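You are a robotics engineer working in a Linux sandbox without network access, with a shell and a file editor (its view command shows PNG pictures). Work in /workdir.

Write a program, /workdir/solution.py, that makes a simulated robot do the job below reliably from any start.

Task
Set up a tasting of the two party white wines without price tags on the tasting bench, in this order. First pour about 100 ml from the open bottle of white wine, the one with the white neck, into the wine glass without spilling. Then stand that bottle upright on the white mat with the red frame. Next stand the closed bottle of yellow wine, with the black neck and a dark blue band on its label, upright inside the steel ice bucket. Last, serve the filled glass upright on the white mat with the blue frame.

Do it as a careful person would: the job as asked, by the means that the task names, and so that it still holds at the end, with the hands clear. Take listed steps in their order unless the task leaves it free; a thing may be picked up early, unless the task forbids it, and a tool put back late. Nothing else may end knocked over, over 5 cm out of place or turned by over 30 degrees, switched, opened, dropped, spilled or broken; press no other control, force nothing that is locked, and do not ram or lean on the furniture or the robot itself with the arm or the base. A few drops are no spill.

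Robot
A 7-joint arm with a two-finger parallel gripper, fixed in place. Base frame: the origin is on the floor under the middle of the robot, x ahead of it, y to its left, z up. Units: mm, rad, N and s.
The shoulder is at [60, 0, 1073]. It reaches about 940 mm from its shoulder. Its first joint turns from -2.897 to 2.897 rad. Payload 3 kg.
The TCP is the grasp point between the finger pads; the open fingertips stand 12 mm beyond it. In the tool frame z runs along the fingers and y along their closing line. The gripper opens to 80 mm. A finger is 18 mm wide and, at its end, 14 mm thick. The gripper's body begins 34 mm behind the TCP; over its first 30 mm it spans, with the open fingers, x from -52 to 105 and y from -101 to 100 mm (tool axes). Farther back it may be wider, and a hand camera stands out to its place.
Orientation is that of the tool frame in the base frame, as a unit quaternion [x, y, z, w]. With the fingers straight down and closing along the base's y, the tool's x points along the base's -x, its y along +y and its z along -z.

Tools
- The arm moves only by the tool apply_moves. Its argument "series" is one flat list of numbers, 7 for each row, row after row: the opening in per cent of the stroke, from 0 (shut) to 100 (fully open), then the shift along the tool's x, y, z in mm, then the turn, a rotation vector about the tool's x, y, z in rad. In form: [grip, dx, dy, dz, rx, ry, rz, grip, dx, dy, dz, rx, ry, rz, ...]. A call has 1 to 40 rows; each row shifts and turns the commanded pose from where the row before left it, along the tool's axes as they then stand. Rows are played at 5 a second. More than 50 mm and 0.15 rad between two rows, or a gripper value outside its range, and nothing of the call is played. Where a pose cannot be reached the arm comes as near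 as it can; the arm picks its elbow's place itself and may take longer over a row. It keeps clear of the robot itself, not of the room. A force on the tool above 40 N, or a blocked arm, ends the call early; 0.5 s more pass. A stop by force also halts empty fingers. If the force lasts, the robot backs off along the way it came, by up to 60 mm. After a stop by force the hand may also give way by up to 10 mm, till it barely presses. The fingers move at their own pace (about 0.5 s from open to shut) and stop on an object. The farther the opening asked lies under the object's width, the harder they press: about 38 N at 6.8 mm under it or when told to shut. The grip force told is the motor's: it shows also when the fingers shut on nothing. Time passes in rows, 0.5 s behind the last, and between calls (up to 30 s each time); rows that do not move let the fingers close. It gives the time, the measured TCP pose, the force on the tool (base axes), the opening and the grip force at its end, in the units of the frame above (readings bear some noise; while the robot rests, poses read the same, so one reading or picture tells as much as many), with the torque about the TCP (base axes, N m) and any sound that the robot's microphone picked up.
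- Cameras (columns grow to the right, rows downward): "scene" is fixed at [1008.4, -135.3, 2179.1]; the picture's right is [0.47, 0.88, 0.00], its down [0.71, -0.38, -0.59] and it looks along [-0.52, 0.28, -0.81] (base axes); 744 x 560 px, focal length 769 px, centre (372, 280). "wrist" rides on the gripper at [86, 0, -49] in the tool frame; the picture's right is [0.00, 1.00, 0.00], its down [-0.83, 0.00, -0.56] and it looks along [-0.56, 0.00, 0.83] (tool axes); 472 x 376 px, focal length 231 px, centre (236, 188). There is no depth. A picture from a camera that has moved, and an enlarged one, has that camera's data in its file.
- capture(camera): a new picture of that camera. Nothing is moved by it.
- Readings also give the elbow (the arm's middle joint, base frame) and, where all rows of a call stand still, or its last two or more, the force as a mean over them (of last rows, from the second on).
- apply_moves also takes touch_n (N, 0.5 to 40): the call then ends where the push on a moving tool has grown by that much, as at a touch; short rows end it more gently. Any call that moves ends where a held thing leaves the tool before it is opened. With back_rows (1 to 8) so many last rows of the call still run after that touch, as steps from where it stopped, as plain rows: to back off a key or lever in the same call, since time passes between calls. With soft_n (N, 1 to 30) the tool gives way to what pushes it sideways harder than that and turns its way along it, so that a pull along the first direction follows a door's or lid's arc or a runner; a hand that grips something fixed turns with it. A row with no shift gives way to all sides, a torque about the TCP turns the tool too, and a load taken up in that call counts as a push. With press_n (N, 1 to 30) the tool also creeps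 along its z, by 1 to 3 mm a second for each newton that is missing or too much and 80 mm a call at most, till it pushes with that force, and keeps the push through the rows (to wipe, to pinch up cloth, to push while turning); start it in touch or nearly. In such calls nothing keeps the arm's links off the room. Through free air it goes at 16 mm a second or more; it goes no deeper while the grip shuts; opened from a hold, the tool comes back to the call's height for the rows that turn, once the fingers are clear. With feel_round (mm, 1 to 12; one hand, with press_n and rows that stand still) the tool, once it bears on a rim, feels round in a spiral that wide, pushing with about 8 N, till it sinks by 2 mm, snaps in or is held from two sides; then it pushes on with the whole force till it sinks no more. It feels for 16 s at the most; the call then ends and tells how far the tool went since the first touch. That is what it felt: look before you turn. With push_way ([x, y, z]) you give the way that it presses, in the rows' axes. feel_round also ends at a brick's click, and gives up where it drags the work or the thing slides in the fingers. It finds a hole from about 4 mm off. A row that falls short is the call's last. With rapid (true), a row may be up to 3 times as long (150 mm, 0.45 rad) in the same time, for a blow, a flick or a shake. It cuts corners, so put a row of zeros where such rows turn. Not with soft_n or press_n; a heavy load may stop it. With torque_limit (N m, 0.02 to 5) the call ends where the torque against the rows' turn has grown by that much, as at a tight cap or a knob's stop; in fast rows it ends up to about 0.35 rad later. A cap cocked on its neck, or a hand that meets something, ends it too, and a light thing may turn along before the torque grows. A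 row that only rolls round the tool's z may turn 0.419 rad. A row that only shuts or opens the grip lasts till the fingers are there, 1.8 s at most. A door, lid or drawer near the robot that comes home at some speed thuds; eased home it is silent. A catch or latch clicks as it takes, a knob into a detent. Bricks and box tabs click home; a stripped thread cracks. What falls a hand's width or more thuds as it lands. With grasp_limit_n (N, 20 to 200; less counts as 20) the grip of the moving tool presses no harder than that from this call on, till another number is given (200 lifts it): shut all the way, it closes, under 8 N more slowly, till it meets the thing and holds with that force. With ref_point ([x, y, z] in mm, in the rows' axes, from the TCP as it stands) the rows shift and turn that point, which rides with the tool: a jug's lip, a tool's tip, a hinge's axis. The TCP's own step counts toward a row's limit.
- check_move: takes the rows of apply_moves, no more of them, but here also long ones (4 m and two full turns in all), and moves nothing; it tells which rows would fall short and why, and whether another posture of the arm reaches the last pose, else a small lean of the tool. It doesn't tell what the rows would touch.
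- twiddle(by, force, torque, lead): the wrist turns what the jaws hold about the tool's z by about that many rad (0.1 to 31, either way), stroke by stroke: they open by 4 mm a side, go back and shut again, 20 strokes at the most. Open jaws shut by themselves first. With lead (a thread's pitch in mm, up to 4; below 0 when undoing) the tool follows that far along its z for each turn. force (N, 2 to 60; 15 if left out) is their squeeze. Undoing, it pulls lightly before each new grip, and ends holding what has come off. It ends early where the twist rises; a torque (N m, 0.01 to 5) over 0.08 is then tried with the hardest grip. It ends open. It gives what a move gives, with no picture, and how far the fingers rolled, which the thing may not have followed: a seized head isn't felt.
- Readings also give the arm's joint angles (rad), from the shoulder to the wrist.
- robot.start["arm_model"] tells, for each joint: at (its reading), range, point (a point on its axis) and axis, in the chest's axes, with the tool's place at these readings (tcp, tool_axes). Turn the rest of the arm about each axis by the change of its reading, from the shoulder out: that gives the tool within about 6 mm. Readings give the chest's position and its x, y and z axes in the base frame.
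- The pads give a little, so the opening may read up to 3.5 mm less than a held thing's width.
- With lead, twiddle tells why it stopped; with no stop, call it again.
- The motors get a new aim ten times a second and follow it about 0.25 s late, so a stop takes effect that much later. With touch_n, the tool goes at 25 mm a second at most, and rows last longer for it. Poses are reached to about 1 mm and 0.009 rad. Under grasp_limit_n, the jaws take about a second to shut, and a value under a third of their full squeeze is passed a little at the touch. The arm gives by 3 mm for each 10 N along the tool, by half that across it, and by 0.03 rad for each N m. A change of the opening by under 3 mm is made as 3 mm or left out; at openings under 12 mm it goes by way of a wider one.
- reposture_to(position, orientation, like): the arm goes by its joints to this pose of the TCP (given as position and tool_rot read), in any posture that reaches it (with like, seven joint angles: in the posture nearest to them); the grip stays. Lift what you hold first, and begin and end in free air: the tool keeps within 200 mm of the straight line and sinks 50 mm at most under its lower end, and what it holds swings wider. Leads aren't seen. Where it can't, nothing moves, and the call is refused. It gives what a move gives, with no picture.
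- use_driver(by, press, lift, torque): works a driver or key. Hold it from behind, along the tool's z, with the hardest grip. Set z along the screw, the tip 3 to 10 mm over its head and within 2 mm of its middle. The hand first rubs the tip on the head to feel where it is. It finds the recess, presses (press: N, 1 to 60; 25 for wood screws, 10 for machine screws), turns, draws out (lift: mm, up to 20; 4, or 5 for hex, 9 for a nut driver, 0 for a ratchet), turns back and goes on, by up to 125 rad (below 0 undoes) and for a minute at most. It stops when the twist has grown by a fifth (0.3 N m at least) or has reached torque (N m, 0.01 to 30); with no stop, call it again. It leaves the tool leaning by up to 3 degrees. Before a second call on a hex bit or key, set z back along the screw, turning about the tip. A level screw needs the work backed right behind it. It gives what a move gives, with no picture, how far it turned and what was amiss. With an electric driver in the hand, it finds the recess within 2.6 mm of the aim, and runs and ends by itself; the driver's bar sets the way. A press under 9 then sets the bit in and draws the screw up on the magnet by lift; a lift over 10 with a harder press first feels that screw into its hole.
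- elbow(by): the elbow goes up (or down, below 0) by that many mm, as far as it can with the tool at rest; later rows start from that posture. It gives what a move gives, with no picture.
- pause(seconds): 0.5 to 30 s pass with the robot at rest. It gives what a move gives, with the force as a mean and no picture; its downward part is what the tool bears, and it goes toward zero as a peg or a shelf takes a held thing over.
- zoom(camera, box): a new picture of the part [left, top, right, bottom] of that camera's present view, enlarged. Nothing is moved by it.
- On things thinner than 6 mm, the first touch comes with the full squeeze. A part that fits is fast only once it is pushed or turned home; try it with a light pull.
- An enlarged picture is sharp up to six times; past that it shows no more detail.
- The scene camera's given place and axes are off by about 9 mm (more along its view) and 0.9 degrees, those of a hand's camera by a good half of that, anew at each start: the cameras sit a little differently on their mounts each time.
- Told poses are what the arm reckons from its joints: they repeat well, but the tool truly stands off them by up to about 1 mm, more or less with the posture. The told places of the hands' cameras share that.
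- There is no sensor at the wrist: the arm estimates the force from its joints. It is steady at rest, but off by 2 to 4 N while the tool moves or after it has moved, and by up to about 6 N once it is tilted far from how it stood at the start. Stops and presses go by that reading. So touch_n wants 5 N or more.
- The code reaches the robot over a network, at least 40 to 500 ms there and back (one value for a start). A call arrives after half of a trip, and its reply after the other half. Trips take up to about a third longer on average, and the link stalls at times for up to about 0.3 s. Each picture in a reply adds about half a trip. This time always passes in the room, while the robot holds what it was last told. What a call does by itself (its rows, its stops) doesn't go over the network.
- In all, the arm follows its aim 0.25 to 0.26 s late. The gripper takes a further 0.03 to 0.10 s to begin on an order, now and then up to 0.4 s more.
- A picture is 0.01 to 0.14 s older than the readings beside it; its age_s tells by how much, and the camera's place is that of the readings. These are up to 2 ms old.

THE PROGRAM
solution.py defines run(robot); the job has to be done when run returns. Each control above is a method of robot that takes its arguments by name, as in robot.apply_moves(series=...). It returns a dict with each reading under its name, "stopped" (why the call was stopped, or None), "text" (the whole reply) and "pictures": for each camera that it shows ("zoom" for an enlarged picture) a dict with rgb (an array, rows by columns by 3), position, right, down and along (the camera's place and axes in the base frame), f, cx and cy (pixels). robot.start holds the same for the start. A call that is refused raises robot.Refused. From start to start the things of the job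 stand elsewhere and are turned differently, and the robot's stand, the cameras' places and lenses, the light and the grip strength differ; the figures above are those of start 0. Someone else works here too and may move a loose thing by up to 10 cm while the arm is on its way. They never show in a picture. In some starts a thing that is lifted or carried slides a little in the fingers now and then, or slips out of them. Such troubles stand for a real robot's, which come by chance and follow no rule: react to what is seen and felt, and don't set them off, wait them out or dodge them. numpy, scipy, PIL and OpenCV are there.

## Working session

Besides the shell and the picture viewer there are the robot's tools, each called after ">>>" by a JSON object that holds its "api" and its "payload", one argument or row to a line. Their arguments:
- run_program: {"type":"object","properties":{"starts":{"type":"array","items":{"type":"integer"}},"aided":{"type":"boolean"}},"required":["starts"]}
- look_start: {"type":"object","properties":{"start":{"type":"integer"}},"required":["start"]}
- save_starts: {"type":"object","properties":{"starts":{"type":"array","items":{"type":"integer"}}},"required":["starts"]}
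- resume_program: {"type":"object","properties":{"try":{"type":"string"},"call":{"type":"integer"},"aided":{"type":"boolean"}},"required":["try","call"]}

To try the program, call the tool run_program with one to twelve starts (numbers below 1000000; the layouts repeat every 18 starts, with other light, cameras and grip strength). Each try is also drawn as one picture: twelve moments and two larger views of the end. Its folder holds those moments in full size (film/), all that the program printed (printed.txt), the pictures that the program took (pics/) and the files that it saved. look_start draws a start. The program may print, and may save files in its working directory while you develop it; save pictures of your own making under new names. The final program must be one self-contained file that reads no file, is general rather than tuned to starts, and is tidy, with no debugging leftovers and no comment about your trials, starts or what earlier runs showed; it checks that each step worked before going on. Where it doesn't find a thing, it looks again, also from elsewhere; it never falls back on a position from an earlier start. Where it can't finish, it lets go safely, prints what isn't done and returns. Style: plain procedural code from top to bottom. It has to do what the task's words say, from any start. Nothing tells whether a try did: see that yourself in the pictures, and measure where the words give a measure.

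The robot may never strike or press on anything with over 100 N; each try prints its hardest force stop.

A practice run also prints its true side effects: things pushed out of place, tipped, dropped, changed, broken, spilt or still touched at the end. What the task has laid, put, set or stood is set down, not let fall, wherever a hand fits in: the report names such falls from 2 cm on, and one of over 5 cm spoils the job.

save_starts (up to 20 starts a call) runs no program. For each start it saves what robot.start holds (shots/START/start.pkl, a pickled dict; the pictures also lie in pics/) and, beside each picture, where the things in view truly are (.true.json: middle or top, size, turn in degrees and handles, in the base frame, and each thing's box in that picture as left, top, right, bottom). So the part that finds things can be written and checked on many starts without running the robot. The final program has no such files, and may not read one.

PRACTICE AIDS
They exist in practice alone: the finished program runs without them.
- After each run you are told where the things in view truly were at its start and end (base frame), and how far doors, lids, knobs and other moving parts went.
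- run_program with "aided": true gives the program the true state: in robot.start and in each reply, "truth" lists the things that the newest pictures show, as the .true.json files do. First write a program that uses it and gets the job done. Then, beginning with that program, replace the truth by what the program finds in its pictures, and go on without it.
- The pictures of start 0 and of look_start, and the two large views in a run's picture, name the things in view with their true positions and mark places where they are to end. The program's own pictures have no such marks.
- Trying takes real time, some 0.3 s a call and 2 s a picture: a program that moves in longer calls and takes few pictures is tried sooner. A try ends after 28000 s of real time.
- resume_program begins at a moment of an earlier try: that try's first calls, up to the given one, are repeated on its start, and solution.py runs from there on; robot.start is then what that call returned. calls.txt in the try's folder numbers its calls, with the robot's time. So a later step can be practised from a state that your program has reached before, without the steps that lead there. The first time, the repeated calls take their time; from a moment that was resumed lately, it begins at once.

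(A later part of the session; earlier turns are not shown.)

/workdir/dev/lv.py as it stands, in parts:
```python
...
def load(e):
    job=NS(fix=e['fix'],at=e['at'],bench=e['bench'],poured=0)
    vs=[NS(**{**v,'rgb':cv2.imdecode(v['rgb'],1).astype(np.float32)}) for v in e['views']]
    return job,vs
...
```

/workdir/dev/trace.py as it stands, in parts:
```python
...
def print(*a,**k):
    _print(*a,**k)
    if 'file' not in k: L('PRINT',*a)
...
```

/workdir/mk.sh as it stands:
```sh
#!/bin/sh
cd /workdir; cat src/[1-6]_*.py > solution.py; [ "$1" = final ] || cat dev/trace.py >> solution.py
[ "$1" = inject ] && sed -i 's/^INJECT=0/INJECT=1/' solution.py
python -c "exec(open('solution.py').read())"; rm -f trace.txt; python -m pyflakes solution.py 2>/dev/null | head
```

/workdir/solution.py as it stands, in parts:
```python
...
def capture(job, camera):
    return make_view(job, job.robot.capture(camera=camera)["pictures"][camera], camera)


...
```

```bash
cd /workdir; for s in 125 133 134; do echo == $s; awk '{printf "%s:%s:%s ", $1,$2,substr($4,1,2)}' runs/028_start$s/calls.txt | sed -E 's/([0-9]+:[0-9.]+:zo )+/z /g' | fold -w 220 | head -n 9; echo; done; head -5 runs/028_start134/calls.txt; ls runs/028_start134/pics | grep png | tr '\n' ' '
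```

```text
== 125
1:0.1:ca 2:0.3:ca z 5:4.4:re 6:4.6:ca z 9:7.0:re 10:8.8:re 11:8.9:ca z 14:11.3:re 15:13.1:re 16:13.2:ca z 19:14.0:ca z 30:27.4:re 31:33.0:ap 32:36.7:ap z 41:42.1:ap z 51:45.6:ap 52:48.4:ap 53:49.9:ap 54:51.9:ap z 56:53.6
:ap 57:55.8:ap 58:56.8:ap 59:59.1:ap z 65:62.7:ap z 71:68.0:ap 72:70.0:ap 73:72.5:ap z 79:75.0:ap z 85:80.2:ap 86:82.2:ap 87:84.7:ap z 93:87.1:ap z 99:92.4:ap 100:94.5:ap 101:97.0:ap z 107:99.4:ap z 113:104.6:ap 
== 133
1:0.1:ca 2:0.2:ca z 5:4.3:re 6:4.4:ca z 9:6.6:re 10:9.1:re 11:9.2:ca z 14:11.4:re 15:13.2:re 16:13.3:ca z 19:13.9:ca z 29:27.6:re 30:33.1:ap 31:37.1:ap z 42:42.4:ap z 53:45.5:ap 54:48.6:ap 55:50.0:ap 56:52.6:ap 57:53.4:a
p 58:54.4:ap 59:56.6:ap 60:59.2:ap 61:60.0:ap 62:62.6:ap 63:63.9:ap 64:67.9:ap 65:69.7:re 66:71.6:re z 69:73.6:re z 72:75.7:re z 75:78.5:re z 78:81.5:re z 81:84.2:re z 84:88.8:re 85:94.3:ap 86:98.1:ap z 97:103.6:ap z 108
:106.6:ap 109:110.4:ap 110:111.8:ap 111:113.8:ap z 113:118.0:ap z 119:124.8:ap z 124:126.8:ap z 129:128.8:ap z 134:135.3:ap z 139:137.4:ap z 141:138.4:ap 142:139.5:pa 143:140.7:pa 144:141.8:pa 145:142.9:pa z 147:143.8:ap
 148:145.0:pa 149:146.1:pa 150:147.2:pa 151:148.3:pa z 153:149.4:ap 154:150.5:pa 155:151.6:pa 156:152.7:pa 157:153.8:pa z 159:154.8:ap 160:155.9:pa 161:157.0:pa 162:158.1:pa 163:159.3:pa z 165:160.3:ap 166:161.4:pa 167:1
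62.5:pa 168:163.7:pa 169:164.9:pa z 171:165.8:ap 172:167.0:pa 173:168.1:pa 174:169.2:pa 175:170.3:pa z 177:171.4:ap 178:172.5:pa 179:173.6:pa 180:174.7:pa 181:175.8:pa z 183:176.8:ap 184:178.0:pa z 186:179.3:pa z 188:180
.6:pa z 190:182.1:pa z 192:183.4:pa z 194:184.7:pa z 196:186.0:pa z 198:187.3:pa z 200:188.6:pa z 202:189.6:ap 203:190.8:pa z 205:192.1:pa z 208:193.9:ap 209:197.5:pa z 211:203.1:ap 212:204.4:ap z 218:209.6:ap z 224:214.
9:ap z 230:217.8:ap 231:219.2:pa 232:224.1:ap 233:225.5:pa 234:226.8:ap 235:228.6:ap 236:231.8:ap 237:234.5:ap 238:236.6:ap 239:239.8:ap 240:241.7:re 241:243.5:re z 246:247.3:re 247:252.8:ap 248:255.4:ap z 254:258.6:ap z
 260:260.7:ap 261:263.7:ap 262:265.1:ap 263:267.2:ap z 265:271.2:ap z 270:275.6:ap z 274:280.2:ap z 283:283.8:ap 284:285.2:pa 285:289.6:ap 286:291.8:ap 287:292.6:ap 288:295.3:ap 289:297.1:ap 290:298.7:ap 291:300.6:re 292
:302.6:re z 297:306.1:re 298:311.6:ap 299:313.2:ap z 303:317.4:ap z 308:319.0:ap 309:322.0:ap 310:323.5:ap 311:325.5:ap z 313:329.5:ap z 316:332.2:ap z 319:336.7:ap z 322:338.8:ap 323:340.3:pa 324:345.3:ap 325:347.1:ap 3

== 134
1:0.1:ca 2:0.1:ca z 5:7.1:ap 6:10.4:ap 7:10.4:ca 8:10.5:ca z 11:14.4:ap 12:14.4:ca 13:14.5:ca z 16:17.1:ap 17:17.1:ca 18:17.2:ca z 21:19.9:ap 
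1 0.1 s capture
2 0.1 s capture
3 0.9 s zoom
4 1.7 s zoom
5 7.1 s apply_moves
000_scene.png 000_wrist.png 001_wrist.png 002_scene.png 003_zoom.png 004_zoom.png 010_wrist.png 011_scene.png 012_zoom.png 013_zoom.png 016_wrist.png 017_scene.png 018_zoom.png 019_zoom.png 022_wrist.png 023_scene.png 024_zoom.png 025_zoom.png 
```

View /workdir/runs/028_start125/film.png

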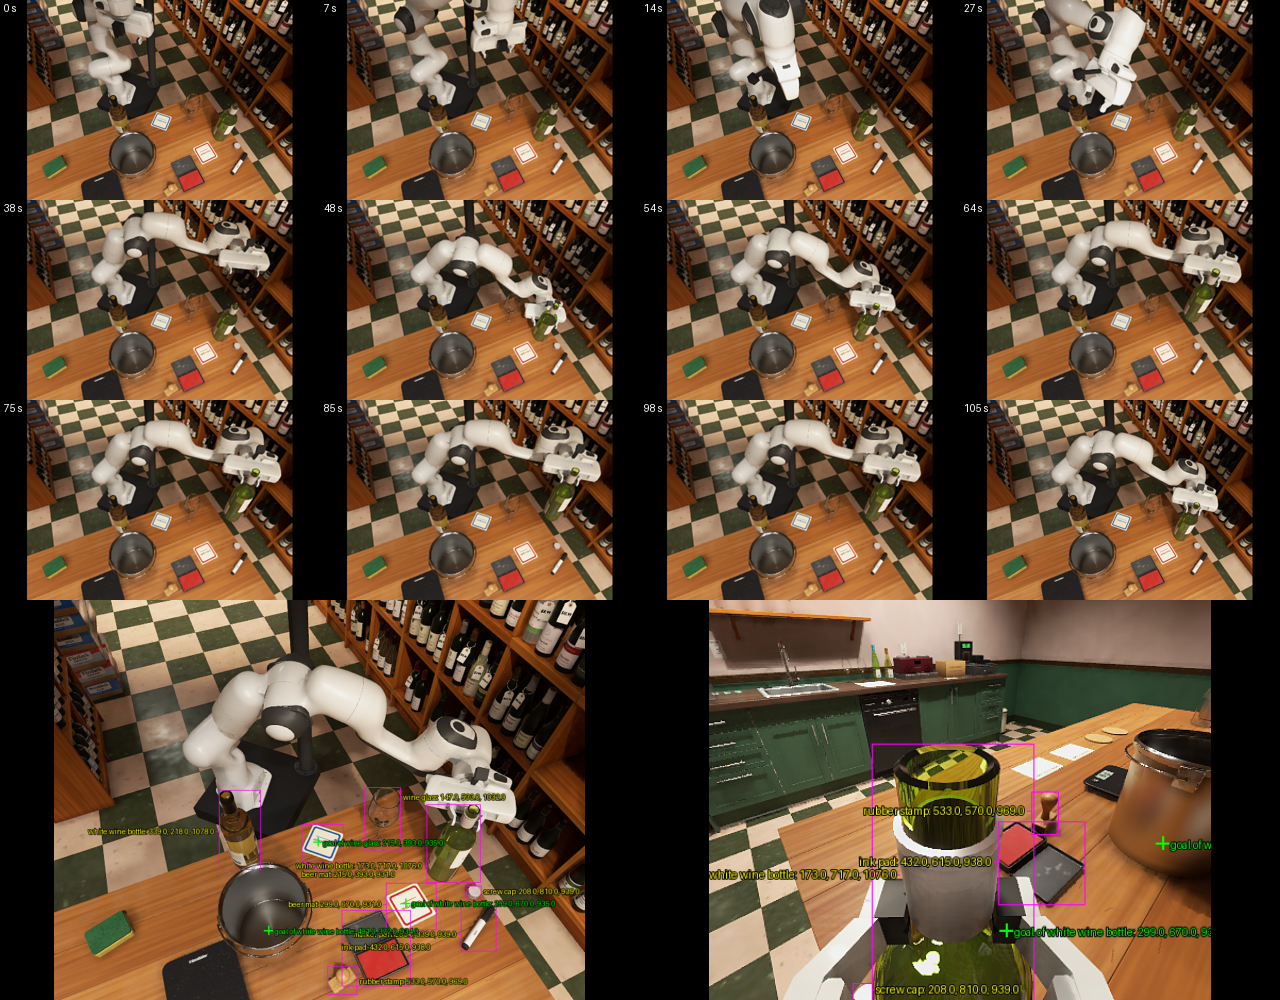

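View /workdir/runs/028_start133/film.png

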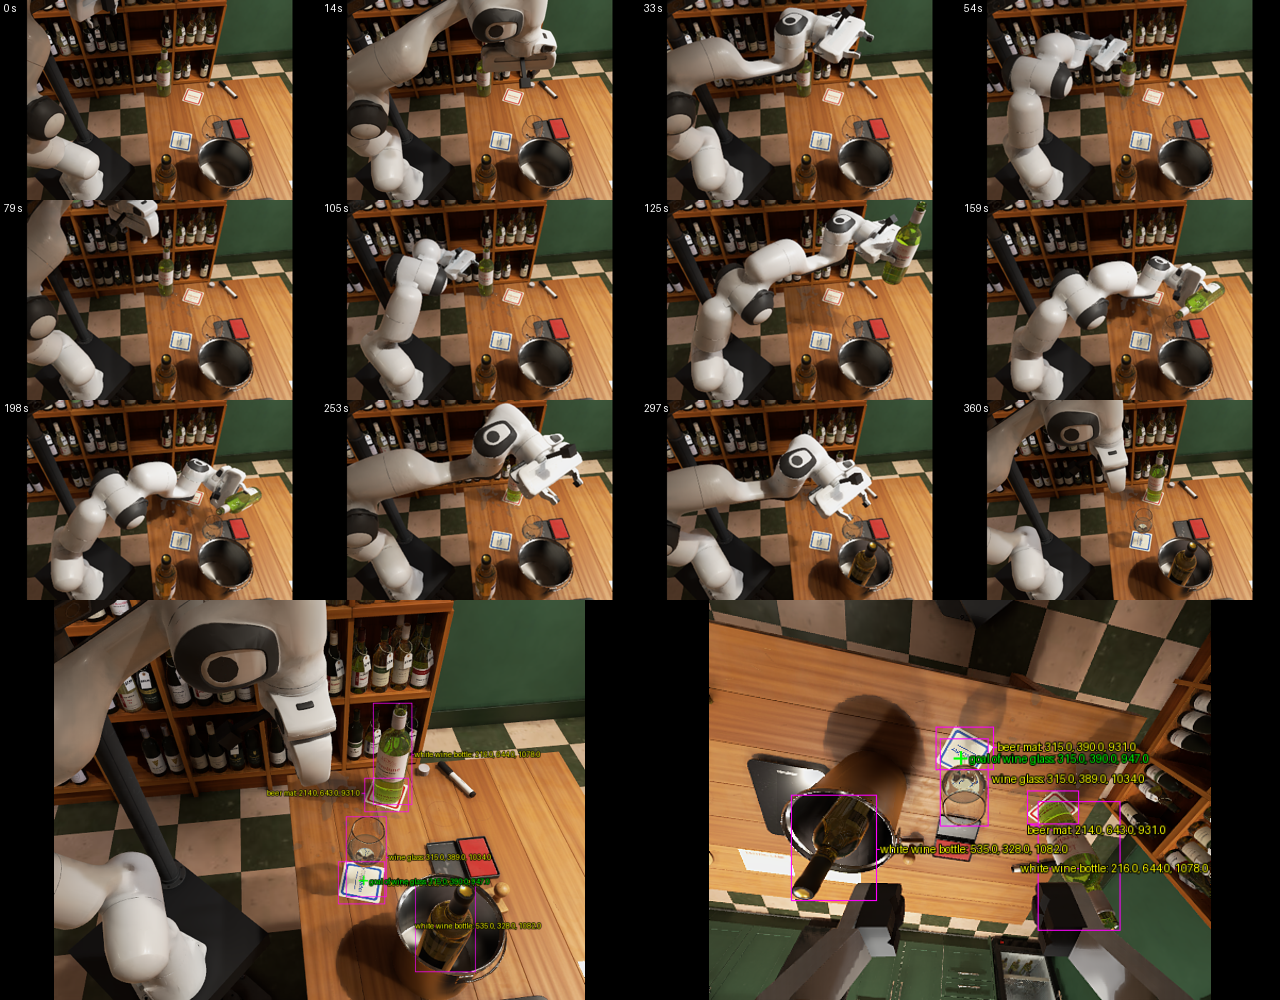

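View /workdir/runs/028_start134/film.png

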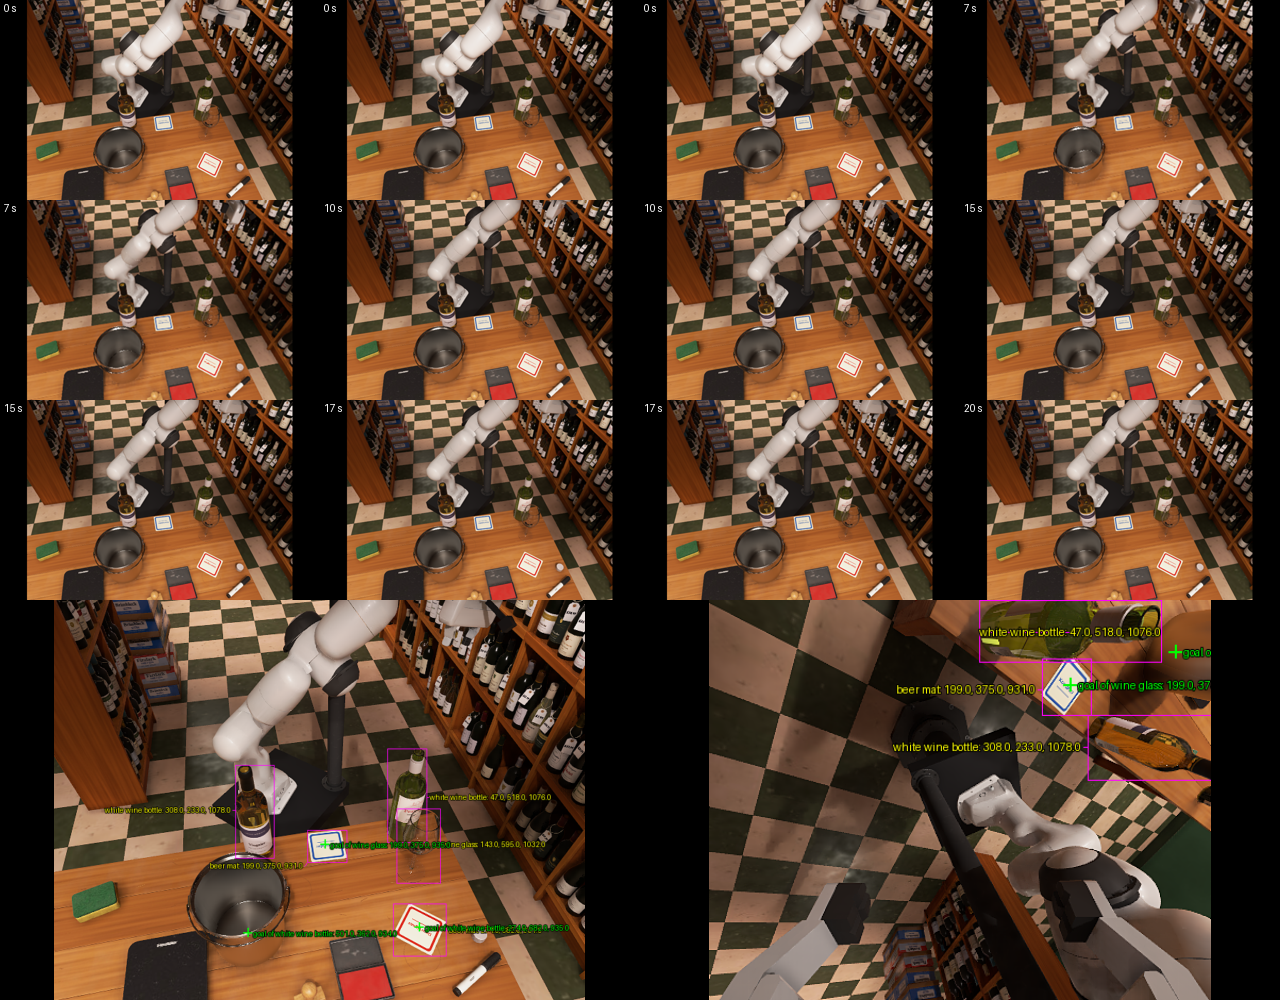

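```bash
cd /workdir; ./mk.sh; grep -n "^TOPUP\|^INJECT" solution.py
```

```text
1255:INJECT=0
1346:TOPUP=0
```

>>> {"api": "run_program", "payload": {
  "starts": [125,133,134],
  "aided": true
}}

```text
start 125: the program ran to its end; ended at 376 s after 344 calls; force stops 0; side effects: none; picture: runs/029_start125/film.png
truly, at the start (base frame, mm): white wine bottle middle [176.0, 715.0, 1076.0], turned -177.0 degrees; wine glass middle [147.0, 533.0, 1032.0], turned -51.0 degrees; beer mat middle [299.0, 670.0, 931.0], turned -43.0 degrees; white wine bottle middle [339.0, 218.0, 1078.0], turned -96.0 degrees; ice bucket top [491.0, 372.0, 934.0], turned 135.0 degrees; beer mat middle [215.0, 393.0, 931.0], turned -89.0 degrees
truly, at the end (base frame, mm): white wine bottle middle [299.0, 675.0, 1078.0], turned 175.0 degrees; wine glass middle [216.0, 396.0, 1034.0], turned -78.0 degrees; beer mat middle [299.0, 670.0, 931.0], turned -43.0 degrees; white wine bottle middle [494.0, 374.0, 1082.0], turned -66.0 degrees; beer mat middle [215.0, 393.0, 931.0], turned -89.0 degrees
truly, parts that move: ice bucket handle turns from 93 (shut) to -93 (open) degrees: 93 at the start, 93 to 93 on the way, 93 at the end; kitchen scale tare button slides from 0 (shut) to 2 (open) mm: -0 at the start, -0 to -0 on the way, -0 at the end
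Done: about 97 ml poured, both bottles and the glass in their places.

start 133: the program ran to its end; ended at 292 s after 264 calls; force stops 0; side effects: none; picture: runs/029_start133/film.png
truly, at the start (base frame, mm): white wine bottle middle [73.0, 573.0, 1076.0], turned 7.0 degrees; wine glass middle [425.0, 435.0, 1032.0], turned 47.0 degrees; beer mat middle [214.0, 643.0, 931.0], turned 18.0 degrees; white wine bottle middle [397.0, 167.0, 1078.0], turned 141.0 degrees; ice bucket top [532.0, 330.0, 934.0], turned 135.0 degrees; beer mat middle [315.0, 390.0, 931.0], turned -63.0 degrees
truly, at the end (base frame, mm): white wine bottle middle [218.0, 643.0, 1078.0], turned 1.0 degrees; wine glass middle [315.0, 390.0, 1034.0], turned 30.0 degrees; beer mat middle [214.0, 643.0, 931.0], turned 18.0 degrees; white wine bottle middle [535.0, 329.0, 1082.0], turned -179.0 degrees; beer mat middle [315.0, 390.0, 931.0], turned -64.0 degrees
truly, parts that move: ice bucket handle turns from 93 (shut) to -93 (open) degrees: 93 at the start, 93 to 93 on the way, 93 at the end
Done: about 102 ml poured, both bottles and the glass in their places.

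start 134: the program ran to its end; ended at 20 s after 26 calls; force stops 0; side effects: none; picture: runs/029_start134/film.png
truly, at the start (base frame, mm): white wine bottle middle [47.0, 518.0, 1076.0], turned 153.0 degrees; wine glass middle [143.0, 595.0, 1032.0], turned 122.0 degrees; beer mat middle [274.0, 682.0, 931.0], turned -87.0 degrees; white wine bottle middle [308.0, 233.0, 1078.0], turned 131.0 degrees; ice bucket top [501.0, 362.0, 934.0], turned 135.0 degrees; beer mat middle [199.0, 375.0, 931.0], turned -48.0 degrees
truly, at the end (base frame, mm): white wine bottle middle [47.0, 518.0, 1076.0], turned 153.0 degrees; wine glass middle [143.0, 595.0, 1032.0], turned 122.0 degrees; beer mat middle [274.0, 682.0, 931.0], turned -87.0 degrees; white wine bottle middle [308.0, 233.0, 1078.0], turned 131.0 degrees; ice bucket top [501.0, 362.0, 934.0], turned 135.0 degrees; beer mat middle [199.0, 375.0, 931.0], turned -48.0 degrees
Setback: the arm could not change its posture.
Setback: the arm could not change its posture.
Setback: the arm could not change its posture.
Setback: the arm could not change its posture.
Stopped, as the arm could not change its posture. Not done: find the things; pour the wine; stand the open bottle on the red mat; stand the closed bottle in the bucket; serve the glass on the blue mat.
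```

```bash
cd /workdir && cut -c1-420 runs/029_start134/trace.txt | head -14; ls runs/028_start133/pics | grep png | sed -n '44,66p' | tr '\n' ' '; ls runs/028_start125/pics | grep png | sed -n '42,60p' | tr '\n' ' '; ls runs/028_start133/film
```

```text
>> survey [] call 0
# 5 reposture_to REFUSED it found no way there; nothing moved
# 6 apply 24 t 7.0 [-191.6, 471.5, 1350.5] F [-1.5, -0.4, 2.0] T [0.01, 0.0, -0.06] w 80.0 0.1 q [1.438, 0.684, 1.571, 0.785, -0.925, 2.431, -2.806] 
# 7 reposture_to REFUSED it found no way there; nothing moved
# 8 apply 24 t 10.5 [-199.9, 477.0, 1355.1] F [-0.7, -1.9, 0.5] T [0.27, -0.17, 0.15] w 80.0 0.1 q [1.957, 0.635, 0.747, 0.38, -0.768, 2.491, -2.679] ['out of reach, approached as far as the arm can: row 10 (row 10: the arm is stretched; short by 4.0 mm and 0.052 rad)']
PRINT Setback: the arm could not change its posture.
>> free_hand [] call 8
>> survey [] call 8
# 13 reposture_to REFUSED it found no way there; nothing moved
# 14 apply 24 t 14.6 [-196.1, 477.6, 1361.2] F [-0.9, -1.2, 1.1] T [0.2, -0.17, 0.04] w 80.0 0.0 q [1.901, 0.6, 0.792, 0.45, -0.766, 2.464, -2.485] ['stops so far: 1', "stopped in row 7: the arm was blocked (arm near the robot's body); the commanded pose is now the measured one"]
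PRINT Setback: the arm could not change its posture.
>> free_hand [] call 14
>> survey [] call 14
# 19 reposture_to REFUSED it found no way there; nothing moved
059_zoom.png 060_zoom.png 079_zoom.png 080_zoom.png 083_zoom.png 084_zoom.png 086_zoom.png 087_zoom.png 089_zoom.png 090_zoom.png 093_zoom.png 094_zoom.png 097_zoom.png 098_zoom.png 104_zoom.png 105_zoom.png 106_zoom.png 107_zoom.png 108_zoom.png 109_zoom.png 111_zoom.png 112_zoom.png 113_zoom.png 057_zoom.png 058_zoom.png 064_zoom.png 071_zoom.png 072_zoom.png 073_zoom.png 074_zoom.png 075_zoom.png 077_zoom.png 078_zoom.png 079_zoom.png 080_zoom.png 081_zoom.png 087_zoom.png 088_zoom.png 089_zoom.png 090_zoom.png 091_zoom.png 093_zoom.png 00_0s.png
01_14s.png
02_33s.png
03_54s.png
04_79s.png
05_105s.png
06_125s.png
07_159s.png
08_198s.png
09_253s.png
10_297s.png
11_360s.png
```

```bash
cd /workdir && cat > dev/probe.py <<'E'
def run(robot):
    s=robot.start
    print({k:s.get(k) for k in ('time_s','position','wrist_force','ft_torque','width','grip_force','stopped')})
    print([l for l in s['text'].split('\n') if not l.startswith(('time_s','position','tool_rot','wrist_force','ft_t','width','grip_f','joint','elbow','chest','mean f'))])
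    r=robot.capture(camera='wrist'); r['pictures']['wrist']['rgb']
    r=robot.capture(camera='scene'); r['pictures']['scene']['rgb']
    print([(t['name'],t.get('centre'),t.get('tilt')) for t in r.get('truth',[]) if 'bottle' in t['name']])
E
cp dev/probe.py solution.py; sed -n 52,66p runs/028_start133/calls.txt | tr '\n' ';'
```

```text
52 44.6 s zoom;53 45.5 s apply_moves;54 48.6 s apply_moves;55 50.0 s apply_moves;56 52.6 s apply_moves;57 53.4 s apply_moves;58 54.4 s apply_moves;59 56.6 s apply_moves;60 59.2 s apply_moves;61 60.0 s apply_moves;62 62.6 s apply_moves;63 63.9 s apply_moves;64 67.9 s apply_moves;65 69.7 s reposture_to;66 71.6 s reposture_to;
```

>>> {"api": "resume_program", "payload": {
  "try": "028_start133",
  "call": 56,
  "aided": true
}}

```text
start 133: the program ran to its end; ended at 53 s after 2 calls; force stops 0; side effects: house white is still touched; picture: runs/030_start133/film.png
truly, at the start (base frame, mm): white wine bottle middle [73.0, 573.0, 1076.0], turned 7.0 degrees; wine glass middle [425.0, 435.0, 1032.0], turned 47.0 degrees; beer mat middle [214.0, 643.0, 931.0], turned 18.0 degrees; white wine bottle middle [397.0, 167.0, 1078.0], turned 141.0 degrees; ice bucket top [532.0, 330.0, 934.0], turned 135.0 degrees; beer mat middle [315.0, 390.0, 931.0], turned -63.0 degrees
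truly, at the end (base frame, mm): white wine bottle middle [69.0, 574.0, 1076.0], turned 6.0 degrees; wine glass middle [425.0, 435.0, 1032.0], turned 47.0 degrees; beer mat middle [214.0, 643.0, 931.0], turned 18.0 degrees; white wine bottle middle [397.0, 167.0, 1078.0], turned 141.0 degrees; ice bucket top [532.0, 330.0, 934.0], turned 135.0 degrees; beer mat middle [315.0, 390.0, 931.0], turned -63.0 degrees; screw cap middle [250.0, 769.0, 939.0], turned 135.0 degrees; marker pen middle [334.0, 797.0, 939.0], turned 160.0 degrees
truly, parts that move: ice bucket handle turns from 93 (shut) to -93 (open) degrees: 93 at the start, 93 to 93 on the way, 93 at the end
{'time_s': 52.4, 'position': [68.4, 574.5, 1148.5], 'wrist_force': [0.3, -0.1, 1.6], 'ft_torque': [0.12, -0.51, 0.08], 'width': 51.1, 'grip_force': 23.9, 'stopped': None}
[]
[('white wine bottle', [69.0, 575.0, 1076.0], 0), ('white wine bottle', [397.0, 167.0, 1078.0], 0)]
```

>>> {"api": "resume_program", "payload": {
  "try": "028_start133",
  "call": 57,
  "aided": true
}}

```text
start 133: the program ran to its end; ended at 54 s after 2 calls; force stops 0; side effects: house white is still touched; picture: runs/031_start133/film.png
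truly, at the start (base frame, mm): white wine bottle middle [73.0, 573.0, 1076.0], turned 7.0 degrees; wine glass middle [425.0, 435.0, 1032.0], turned 47.0 degrees; beer mat middle [214.0, 643.0, 931.0], turned 18.0 degrees; white wine bottle middle [397.0, 167.0, 1078.0], turned 141.0 degrees; ice bucket top [532.0, 330.0, 934.0], turned 135.0 degrees; beer mat middle [315.0, 390.0, 931.0], turned -63.0 degrees
truly, at the end (base frame, mm): white wine bottle middle [69.0, 575.0, 1076.0], turned 6.0 degrees; wine glass middle [425.0, 435.0, 1032.0], turned 47.0 degrees; beer mat middle [214.0, 643.0, 931.0], turned 18.0 degrees; white wine bottle middle [397.0, 167.0, 1078.0], turned 141.0 degrees; ice bucket top [532.0, 330.0, 934.0], turned 135.0 degrees; beer mat middle [315.0, 390.0, 931.0], turned -63.0 degrees; screw cap middle [250.0, 769.0, 939.0], turned 135.0 degrees; marker pen middle [334.0, 797.0, 939.0], turned 160.0 degrees
{'time_s': 53.2, 'position': [68.4, 574.3, 1147.3], 'wrist_force': [-2.3, 3.6, 18.4], 'ft_torque': [0.25, -0.49, 0.2], 'width': 52.9, 'grip_force': 23.1, 'stopped': None}
[]
[('white wine bottle', [69.0, 575.0, 1076.0], 0), ('white wine bottle', [397.0, 167.0, 1078.0], 0)]
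```

>>> {"api": "resume_program", "payload": {
  "try": "028_start133",
  "call": 58,
  "aided": true
}}

```text
start 133: the program ran to its end; ended at 54 s after 2 calls; force stops 0; side effects: house white is still touched; picture: runs/032_start133/film.png
truly, at the start (base frame, mm): white wine bottle middle [73.0, 573.0, 1076.0], turned 7.0 degrees; wine glass middle [425.0, 435.0, 1032.0], turned 47.0 degrees; beer mat middle [214.0, 643.0, 931.0], turned 18.0 degrees; white wine bottle middle [397.0, 167.0, 1078.0], turned 141.0 degrees; ice bucket top [532.0, 330.0, 934.0], turned 135.0 degrees; beer mat middle [315.0, 390.0, 931.0], turned -63.0 degrees
truly, at the end (base frame, mm): white wine bottle middle [71.0, 572.0, 1093.0], turned 6.0 degrees; wine glass middle [425.0, 435.0, 1032.0], turned 47.0 degrees; beer mat middle [214.0, 643.0, 931.0], turned 18.0 degrees; white wine bottle middle [397.0, 167.0, 1078.0], turned 141.0 degrees; ice bucket top [532.0, 330.0, 934.0], turned 135.0 degrees; beer mat middle [315.0, 390.0, 931.0], turned -63.0 degrees; screw cap middle [250.0, 769.0, 939.0], turned 135.0 degrees; marker pen middle [334.0, 797.0, 939.0], turned 160.0 degrees
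{'time_s': 53.5, 'position': [70.0, 573.3, 1129.8], 'wrist_force': [-0.8, 0.8, -13.3], 'ft_torque': [0.09, -0.46, 0.22], 'width': 69.5, 'grip_force': 23.9, 'stopped': None}
[]
[('white wine bottle', [71.0, 572.0, 1093.0], 2), ('white wine bottle', [397.0, 167.0, 1078.0], 0)]
```

>>> {"api": "resume_program", "payload": {
  "try": "028_start125",
  "call": 54,
  "aided": true
}}

```text
start 125: the program ran to its end; ended at 53 s after 2 calls; force stops 0; side effects: house white is still touched; picture: runs/033_start125/film.png
truly, at the start (base frame, mm): white wine bottle middle [176.0, 715.0, 1076.0], turned -177.0 degrees; wine glass middle [147.0, 533.0, 1032.0], turned -51.0 degrees; beer mat middle [299.0, 670.0, 931.0], turned -43.0 degrees; white wine bottle middle [339.0, 218.0, 1078.0], turned -96.0 degrees; ice bucket top [491.0, 372.0, 934.0], turned 135.0 degrees; beer mat middle [215.0, 393.0, 931.0], turned -89.0 degrees
truly, at the end (base frame, mm): white wine bottle middle [176.0, 716.0, 1076.0], turned -168.0 degrees; wine glass middle [147.0, 533.0, 1032.0], turned -51.0 degrees; beer mat middle [299.0, 670.0, 931.0], turned -43.0 degrees; white wine bottle middle [339.0, 218.0, 1078.0], turned -96.0 degrees; ice bucket top [491.0, 372.0, 934.0], turned 135.0 degrees; beer mat middle [215.0, 393.0, 931.0], turned -89.0 degrees; screw cap middle [208.0, 810.0, 939.0], turned 135.0 degrees; marker pen middle [293.0, 839.0, 939.0], turned 160.0 degrees; ink pad middle [432.0, 615.0, 938.0], turned 135.0 degrees; rubber stamp middle [533.0, 570.0, 969.0], turned 145.0 degrees
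truly, parts that move: ice bucket handle turns from 93 (shut) to -93 (open) degrees: 93 at the start, 93 to 93 on the way, 93 at the end
{'time_s': 52.5, 'position': [173.4, 715.0, 1153.7], 'wrist_force': [3.6, -3.9, 8.4], 'ft_torque': [-0.26, -0.18, 0.08], 'width': 44.9, 'grip_force': 33.2, 'stopped': 'stopped in row 7: the held thing left the tool; the commanded pose is now the measured one'}
['stopped in row 7: the held thing left the tool; the commanded pose is now the measured one']
[('white wine bottle', [176.0, 716.0, 1076.0], 0), ('white wine bottle', [339.0, 218.0, 1078.0], 0)]
```

>>> {"api": "save_starts", "payload": {
  "starts": [134,116]
}}

```text
shots/134: start.pkl, pics/000_scene.true.json, pics/000_wrist.true.json
shots/116: start.pkl, pics/000_scene.true.json, pics/000_wrist.true.json
```

```bash
cd /workdir && ./mk.sh final; ls shots | tr '\n' ' '; python - <<'E'
import pickle,glob,numpy as np
np.set_printoptions(precision=2,suppress=True,linewidth=200)
for p in sorted(glob.glob('shots/*/start.pkl'),key=lambda p:int(p.split('/')[1])):
    s=pickle.load(open(p,'rb')); print(p.split('/')[1],np.round(s['position']),np.array(s['joint angles']),np.round(s['elbow']))
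E
grep -h "^# [0-9] re\|REFUSED" runs/02[0-7]_*/trace.txt | grep -c REFUSED; grep -c REFUSED runs/0[12]*/trace.txt | grep -v ':0' | tr '\n' ' '
```

```text
0 1 10 11 116 12 13 134 14 15 16 17 2 3 4 5 6 7 8 9 0 [ 117.  394. 1383.] [ 1.28 -0.36  0.1   1.63  0.04  1.87  1.39] [  42.  -30. 1398.]
1 [ 293.  277. 1402.] [ 0.7  -0.43  0.11  1.63  0.05  1.94  0.82] [  11.  -30. 1394.]
2 [ 155.  298. 1470.] [ 1.13 -0.41  0.07  1.39  0.04  2.16  1.22] [  33.  -42. 1396.]
3 [ 433.  131. 1367.] [ 0.19 -0.39  0.1   1.7   0.04  1.83  0.3 ] [  14.   -1. 1396.]
4 [ 366.  204. 1390.] [ 0.42 -0.43  0.11  1.67  0.05  1.9   0.54] [   3.  -15. 1394.]
5 [ 115.  316. 1476.] [ 1.19 -0.38  0.12  1.34  0.05  2.17  1.33] [  36.  -33. 1397.]
6 [  81.  326. 1441.] [ 1.17 -0.46  0.19  1.52  0.1   2.07  1.39] [  20.  -55. 1392.]
7 [ 135.  307. 1447.] [ 1.03 -0.47  0.17  1.51  0.09  2.09  1.22] [  12.  -52. 1392.]
8 [ 353.  127. 1425.] [ 0.14 -0.51  0.15  1.62  0.08  2.03  0.31] [ -23.    0. 1389.]
9 [ 313.  122. 1472.] [ 0.07 -0.5   0.18  1.44  0.11  2.19  0.3 ] [ -21.    9. 1389.]
10 [ 259.  319. 1428.] [ 0.87 -0.34  0.09  1.47  0.04  2.    0.98] [  36.  -16. 1398.]
11 [ 386. -217. 1433.] [-0.29 -0.29 -0.21  1.4  -0.07  2.02 -0.52] [  44.  -13. 1399.]
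12 [ 322.   96. 1475.] [ 0.02 -0.49  0.16  1.43  0.09  2.2   0.22] [ -18.   11. 1390.]
13 [ 317.  207. 1415.] [ 0.42 -0.5   0.15  1.64  0.08  1.99  0.58] [ -17.  -21. 1390.]
14 [ 362.  181. 1386.] [ 0.33 -0.49  0.13  1.73  0.06  1.9   0.47] [ -16.  -15. 1390.]
15 [ 123.  401. 1429.] [ 1.34 -0.24  0.05  1.38  0.01  2.    1.4 ] [  57.    4. 1400.]
16 [ 369.  365. 1376.] [ 0.8  -0.12  0.06  1.41  0.01  1.85  0.86] [  87.   36. 1397.]
17 [ 273.  195. 1459.] [ 0.29 -0.52  0.23  1.5   0.13  2.15  0.56] [ -29.   -7. 1387.]
116 [ 381.  154. 1430.] [ 0.26 -0.39  0.12  1.51  0.05  2.02  0.39] [  14.   -2. 1396.]
134 [-141.  465. 1345.] [ 0.9   0.97  2.18  1.35 -0.98  2.2  -3.64] [ 152.  226. 1290.]
80
runs/012_start1/trace.txt:1 runs/013_start1/trace.txt:1 runs/014_start1/trace.txt:1 runs/016_start1/trace.txt:2 runs/017_start36/trace.txt:3 runs/017_start38/trace.txt:4 runs/017_start41/trace.txt:2 runs/017_start43/trace.txt:3 runs/018_start39/trace.txt:2 runs/018_start40/trace.txt:4 runs/018_start42/trace.txt:2 runs/018_start44/trace.txt:4 runs/018_start45/trace.txt:2 runs/018_start46/trace.txt:2 runs/018_start47/trace.txt:2 runs/018_start48/trace.txt:3 runs/018_start49/trace.txt:3 runs/018_start50/trace.txt:2 runs/018_start51/trace.txt:2 runs/018_start53/trace.txt:3 runs/019_start54/trace.txt:3 runs/019_start55/trace.txt:2 runs/019_start56/trace.txt:2 runs/019_start59/trace.txt:2 runs/019_start61/trace.txt:3 runs/019_start68/trace.txt:2 runs/019_start70/trace.txt:2 runs/019_start71/trace.txt:3 runs/020_start100/trace.txt:2 runs/020_start101/trace.txt:2 runs/020_start102/trace.txt:2 runs/020_start103/trace.txt:2 runs/020_start104/trace.txt:2 runs/020_start105/trace.txt:2 runs/020_start106/trace.txt:2 runs/020_start107/trace.txt:3 runs/020_start108/trace.txt:3 runs/020_start109/trace.txt:2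 runs/020_start110/trace.txt:2 runs/020_start111/trace.txt:2 runs/021_start72/trace.txt:3 runs/021_start74/trace.txt:2 runs/021_start75/trace.txt:2 runs/021_start76/trace.txt:2 runs/021_start78/trace.txt:2 runs/021_start80/trace.txt:3 runs/021_start82/trace.txt:3 runs/021_start83/trace.txt:2 runs/021_start86/trace.txt:3 runs/021_start89/trace.txt:2 runs/025_start104/trace.txt:2 runs/025_start41/trace.txt:2 runs/025_start49/trace.txt:2 runs/025_start68/trace.txt:2 runs/025_start75/trace.txt:2 runs/025_start82/trace.txt:2 runs/025_start86/trace.txt:2 runs/025_start89/trace.txt:3 runs/027_start103/trace.txt:2 runs/027_start106/trace.txt:2 runs/027_start113/trace.txt:2 runs/027_start117/trace.txt:2 runs/027_start119/trace.txt:2 runs/027_start121/trace.txt:3 runs/029_start125/trace.txt:3 runs/029_start133/trace.txt:3 runs/029_start134/trace.txt:5 
```

>>> {"api": "save_starts", "payload": {
  "starts": [1000,1001,1002,1003,1004,1005,1006,1007,1008,1009,1010,1011,1012,1013,1014,1015,1016,1017,1018,1019]
}}

```text
shots/1000: start.pkl, pics/000_scene.true.json, pics/000_wrist.true.json
shots/1001: start.pkl, pics/000_scene.true.json, pics/000_wrist.true.json
shots/1002: start.pkl, pics/000_scene.true.json, pics/000_wrist.true.json
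shots/1003: start.pkl, pics/000_scene.true.json, pics/000_wrist.true.json
shots/1004: start.pkl, pics/000_scene.true.json, pics/000_wrist.true.json
shots/1005: start.pkl, pics/000_scene.true.json, pics/000_wrist.true.json
shots/1006: start.pkl, pics/000_scene.true.json, pics/000_wrist.true.json
shots/1007: start.pkl, pics/000_scene.true.json, pics/000_wrist.true.json
shots/1008: start.pkl, pics/000_scene.true.json, pics/000_wrist.true.json
shots/1009: start.pkl, pics/000_scene.true.json, pics/000_wrist.true.json
shots/1010: start.pkl, pics/000_scene.true.json, pics/000_wrist.true.json
shots/1011: start.pkl, pics/000_scene.true.json, pics/000_wrist.true.json
shots/1012: start.pkl, pics/000_scene.true.json, pics/000_wrist.true.json
shots/1013: start.pkl, pics/000_scene.true.json, pics/000_wrist.true.json
shots/1014: start.pkl, pics/000_scene.true.json, pics/000_wrist.true.json
shots/1015: start.pkl, pics/000_scene.true.json, pics/000_wrist.true.json
shots/1016: start.pkl, pics/000_scene.true.json, pics/000_wrist.true.json
shots/1017: start.pkl, pics/000_scene.true.json, pics/000_wrist.true.json
shots/1018: start.pkl, pics/000_scene.true.json, pics/000_wrist.true.json
shots/1019: start.pkl, pics/000_scene.true.json, pics/000_wrist.true.json
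```

>>> {"api": "save_starts", "payload": {
  "starts": [1020,1021,1022,1023,1024,1025,1026,1027,1028,1029,1030,1031,1032,1033,1034,1035,1036,1037,1038,1039]
}}

```text
shots/1020: start.pkl, pics/000_scene.true.json, pics/000_wrist.true.json
shots/1021: start.pkl, pics/000_scene.true.json, pics/000_wrist.true.json
shots/1022: start.pkl, pics/000_scene.true.json, pics/000_wrist.true.json
shots/1023: start.pkl, pics/000_scene.true.json, pics/000_wrist.true.json
shots/1024: start.pkl, pics/000_scene.true.json, pics/000_wrist.true.json
shots/1025: start.pkl, pics/000_scene.true.json, pics/000_wrist.true.json
shots/1026: start.pkl, pics/000_scene.true.json, pics/000_wrist.true.json
shots/1027: start.pkl, pics/000_scene.true.json, pics/000_wrist.true.json
shots/1028: start.pkl, pics/000_scene.true.json, pics/000_wrist.true.json
shots/1029: start.pkl, pics/000_scene.true.json, pics/000_wrist.true.json
shots/1030: start.pkl, pics/000_scene.true.json, pics/000_wrist.true.json
shots/1031: start.pkl, pics/000_scene.true.json, pics/000_wrist.true.json
shots/1032: start.pkl, pics/000_scene.true.json, pics/000_wrist.true.json
shots/1033: start.pkl, pics/000_scene.true.json, pics/000_wrist.true.json
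shots/1034: start.pkl, pics/000_scene.true.json, pics/000_wrist.true.json
shots/1035: start.pkl, pics/000_scene.true.json, pics/000_wrist.true.json
shots/1036: start.pkl, pics/000_scene.true.json, pics/000_wrist.true.json
shots/1037: start.pkl, pics/000_scene.true.json, pics/000_wrist.true.json
shots/1038: start.pkl, pics/000_scene.true.json, pics/000_wrist.true.json
shots/1039: start.pkl, pics/000_scene.true.json, pics/000_wrist.true.json
```

>>> {"api": "save_starts", "payload": {
  "starts": [1040,1041,1042,1043,1044,1045,1046,1047,1048,1049,1050,1051,1052,1053,1054,1055,1056,1057,1058,1059]
}}

```text
shots/1040: start.pkl, pics/000_scene.true.json, pics/000_wrist.true.json
shots/1041: start.pkl, pics/000_scene.true.json, pics/000_wrist.true.json
shots/1042: start.pkl, pics/000_scene.true.json, pics/000_wrist.true.json
shots/1043: start.pkl, pics/000_scene.true.json, pics/000_wrist.true.json
shots/1044: start.pkl, pics/000_scene.true.json, pics/000_wrist.true.json
shots/1045: start.pkl, pics/000_scene.true.json, pics/000_wrist.true.json
shots/1046: start.pkl, pics/000_scene.true.json, pics/000_wrist.true.json
shots/1047: start.pkl, pics/000_scene.true.json, pics/000_wrist.true.json
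shots/1048: start.pkl, pics/000_scene.true.json, pics/000_wrist.true.json
shots/1049: start.pkl, pics/000_scene.true.json, pics/000_wrist.true.json
shots/1050: start.pkl, pics/000_scene.true.json, pics/000_wrist.true.json
shots/1051: start.pkl, pics/000_scene.true.json, pics/000_wrist.true.json
shots/1052: start.pkl, pics/000_scene.true.json, pics/000_wrist.true.json
shots/1053: start.pkl, pics/000_scene.true.json, pics/000_wrist.true.json
shots/1054: start.pkl, pics/000_scene.true.json, pics/000_wrist.true.json
shots/1055: start.pkl, pics/000_scene.true.json, pics/000_wrist.true.json
shots/1056: start.pkl, pics/000_scene.true.json, pics/000_wrist.true.json
shots/1057: start.pkl, pics/000_scene.true.json, pics/000_wrist.true.json
shots/1058: start.pkl, pics/000_scene.true.json, pics/000_wrist.true.json
shots/1059: start.pkl, pics/000_scene.true.json, pics/000_wrist.true.json
```

```bash
cd /workdir; cat > dev/sq.py <<'E'
import pickle,glob,numpy as np
np.set_printoptions(precision=2,suppress=True,linewidth=200)
R=[]
for p in sorted(glob.glob('shots/*/start.pkl'),key=lambda p:int(p.split('/')[1])):
    s=pickle.load(open(p,'rb')); n=int(p.split('/')[1]); q=np.array(s['joint angles']); R.append([*s['position'],*q])
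    if abs(q[2])>.45 or abs(q[6]-q[0])>.6 or q[0]>1.45: print(n,n%18,np.round(s['position']),q,np.round(s['tool_rot'],2),np.round(s['elbow']))
R=np.array(R); print(len(R)); print(np.percentile(R,[0,2,50,98,100],axis=0)); print(s['arm_model']['range'])
E
python dev/sq.py; grep -h "^# . repos" runs/0{17,18,19,20,21}_*/trace.txt | wc -l;  grep -l "^# 5 reposture_to REF" runs/*/trace.txt
```

```text
134 8 [-141.  465. 1345.] [ 0.9   0.97  2.18  1.35 -0.98  2.2  -3.64] [ 0.  1. -0.  0.] [ 152.  226. 1290.]
1002 12 [ -14.  336. 1464.] [ 2.01 -0.34 -0.14  1.35 -0.05  2.13  1.85] [ 0.  1. -0. -0.] [  83.  -21. 1398.]
1004 14 [ -90.  552. 1346.] [ 1.47  0.19  0.45  1.12 -0.09  1.85  1.89] [0. 1. 0. 0.] [  38.  137. 1369.]
1007 17 [  24.  485. 1346.] [ 1.01 -0.17  0.55  1.52  0.09  1.77  1.57] [0. 1. 0. 0.] [  32.   36. 1396.]
1009 1 [  28.  335. 1443.] [ 1.67 -0.41 -0.    1.49 -0.    2.06  1.67] [-0.  1.  0.  0.] [  66.  -50. 1396.]
1015 7 [  50.  407. 1412.] [ 1.47 -0.28  0.09  1.47  0.03  1.95  1.57] [0. 1. 0. 0.] [  52.   -7. 1399.]
1017 9 [  17.  335. 1447.] [ 1.81 -0.4  -0.07  1.47 -0.03  2.08  1.73] [-0.  1.  0.  0.] [  77.  -44. 1396.]
1021 13 [  -6.  337. 1464.] [ 2.12 -0.35 -0.22  1.36 -0.09  2.13  1.86] [-0.  1.  0.  0.] [  93.  -20. 1397.]
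1033 7 [ -65.  551. 1346.] [ 1.74  0.14  0.06  1.16 -0.01  1.83  1.8 ] [0. 1. 0. 0.] [  34.  124. 1374.]
1042 16 [ -65.  556. 1346.] [ 1.87  0.17 -0.09  1.13  0.02  1.84  1.78] [0. 1. 0. 0.] [  28.  130. 1371.]
1049 5 [   5.  485. 1393.] [ 2.13 -0.06 -0.42  1.28 -0.02  1.92  1.7 ] [0. 1. 0. 0.] [  58.   67. 1393.]
80
[[-140.8  -217.   1344.8    -0.29   -0.53   -0.42    1.12   -0.98    1.77   -3.64]
 [ -75.86  -59.72 1346.06   -0.01   -0.52   -0.22    1.15   -0.09    1.83   -0.32]
 [ 265.75  312.55 1421.55    0.89   -0.36    0.1     1.47    0.04    1.99    0.93]
 [ 477.68  551.25 1475.51    2.05    0.18    0.49    1.74    0.11    2.2     1.85]
 [ 484.6   555.9  1475.9     2.13    0.97    2.18    1.81    0.13    2.2     1.89]]
[[-2.86234, 2.86234], [-1.72788, 1.72788], [-2.86234, 2.86234], [0.10472, 3.03687], [-2.86234, 2.86234], [-0.57596, 3.12414], [-3.64774, 2.07694]]
110
runs/029_start134/trace.txt
```

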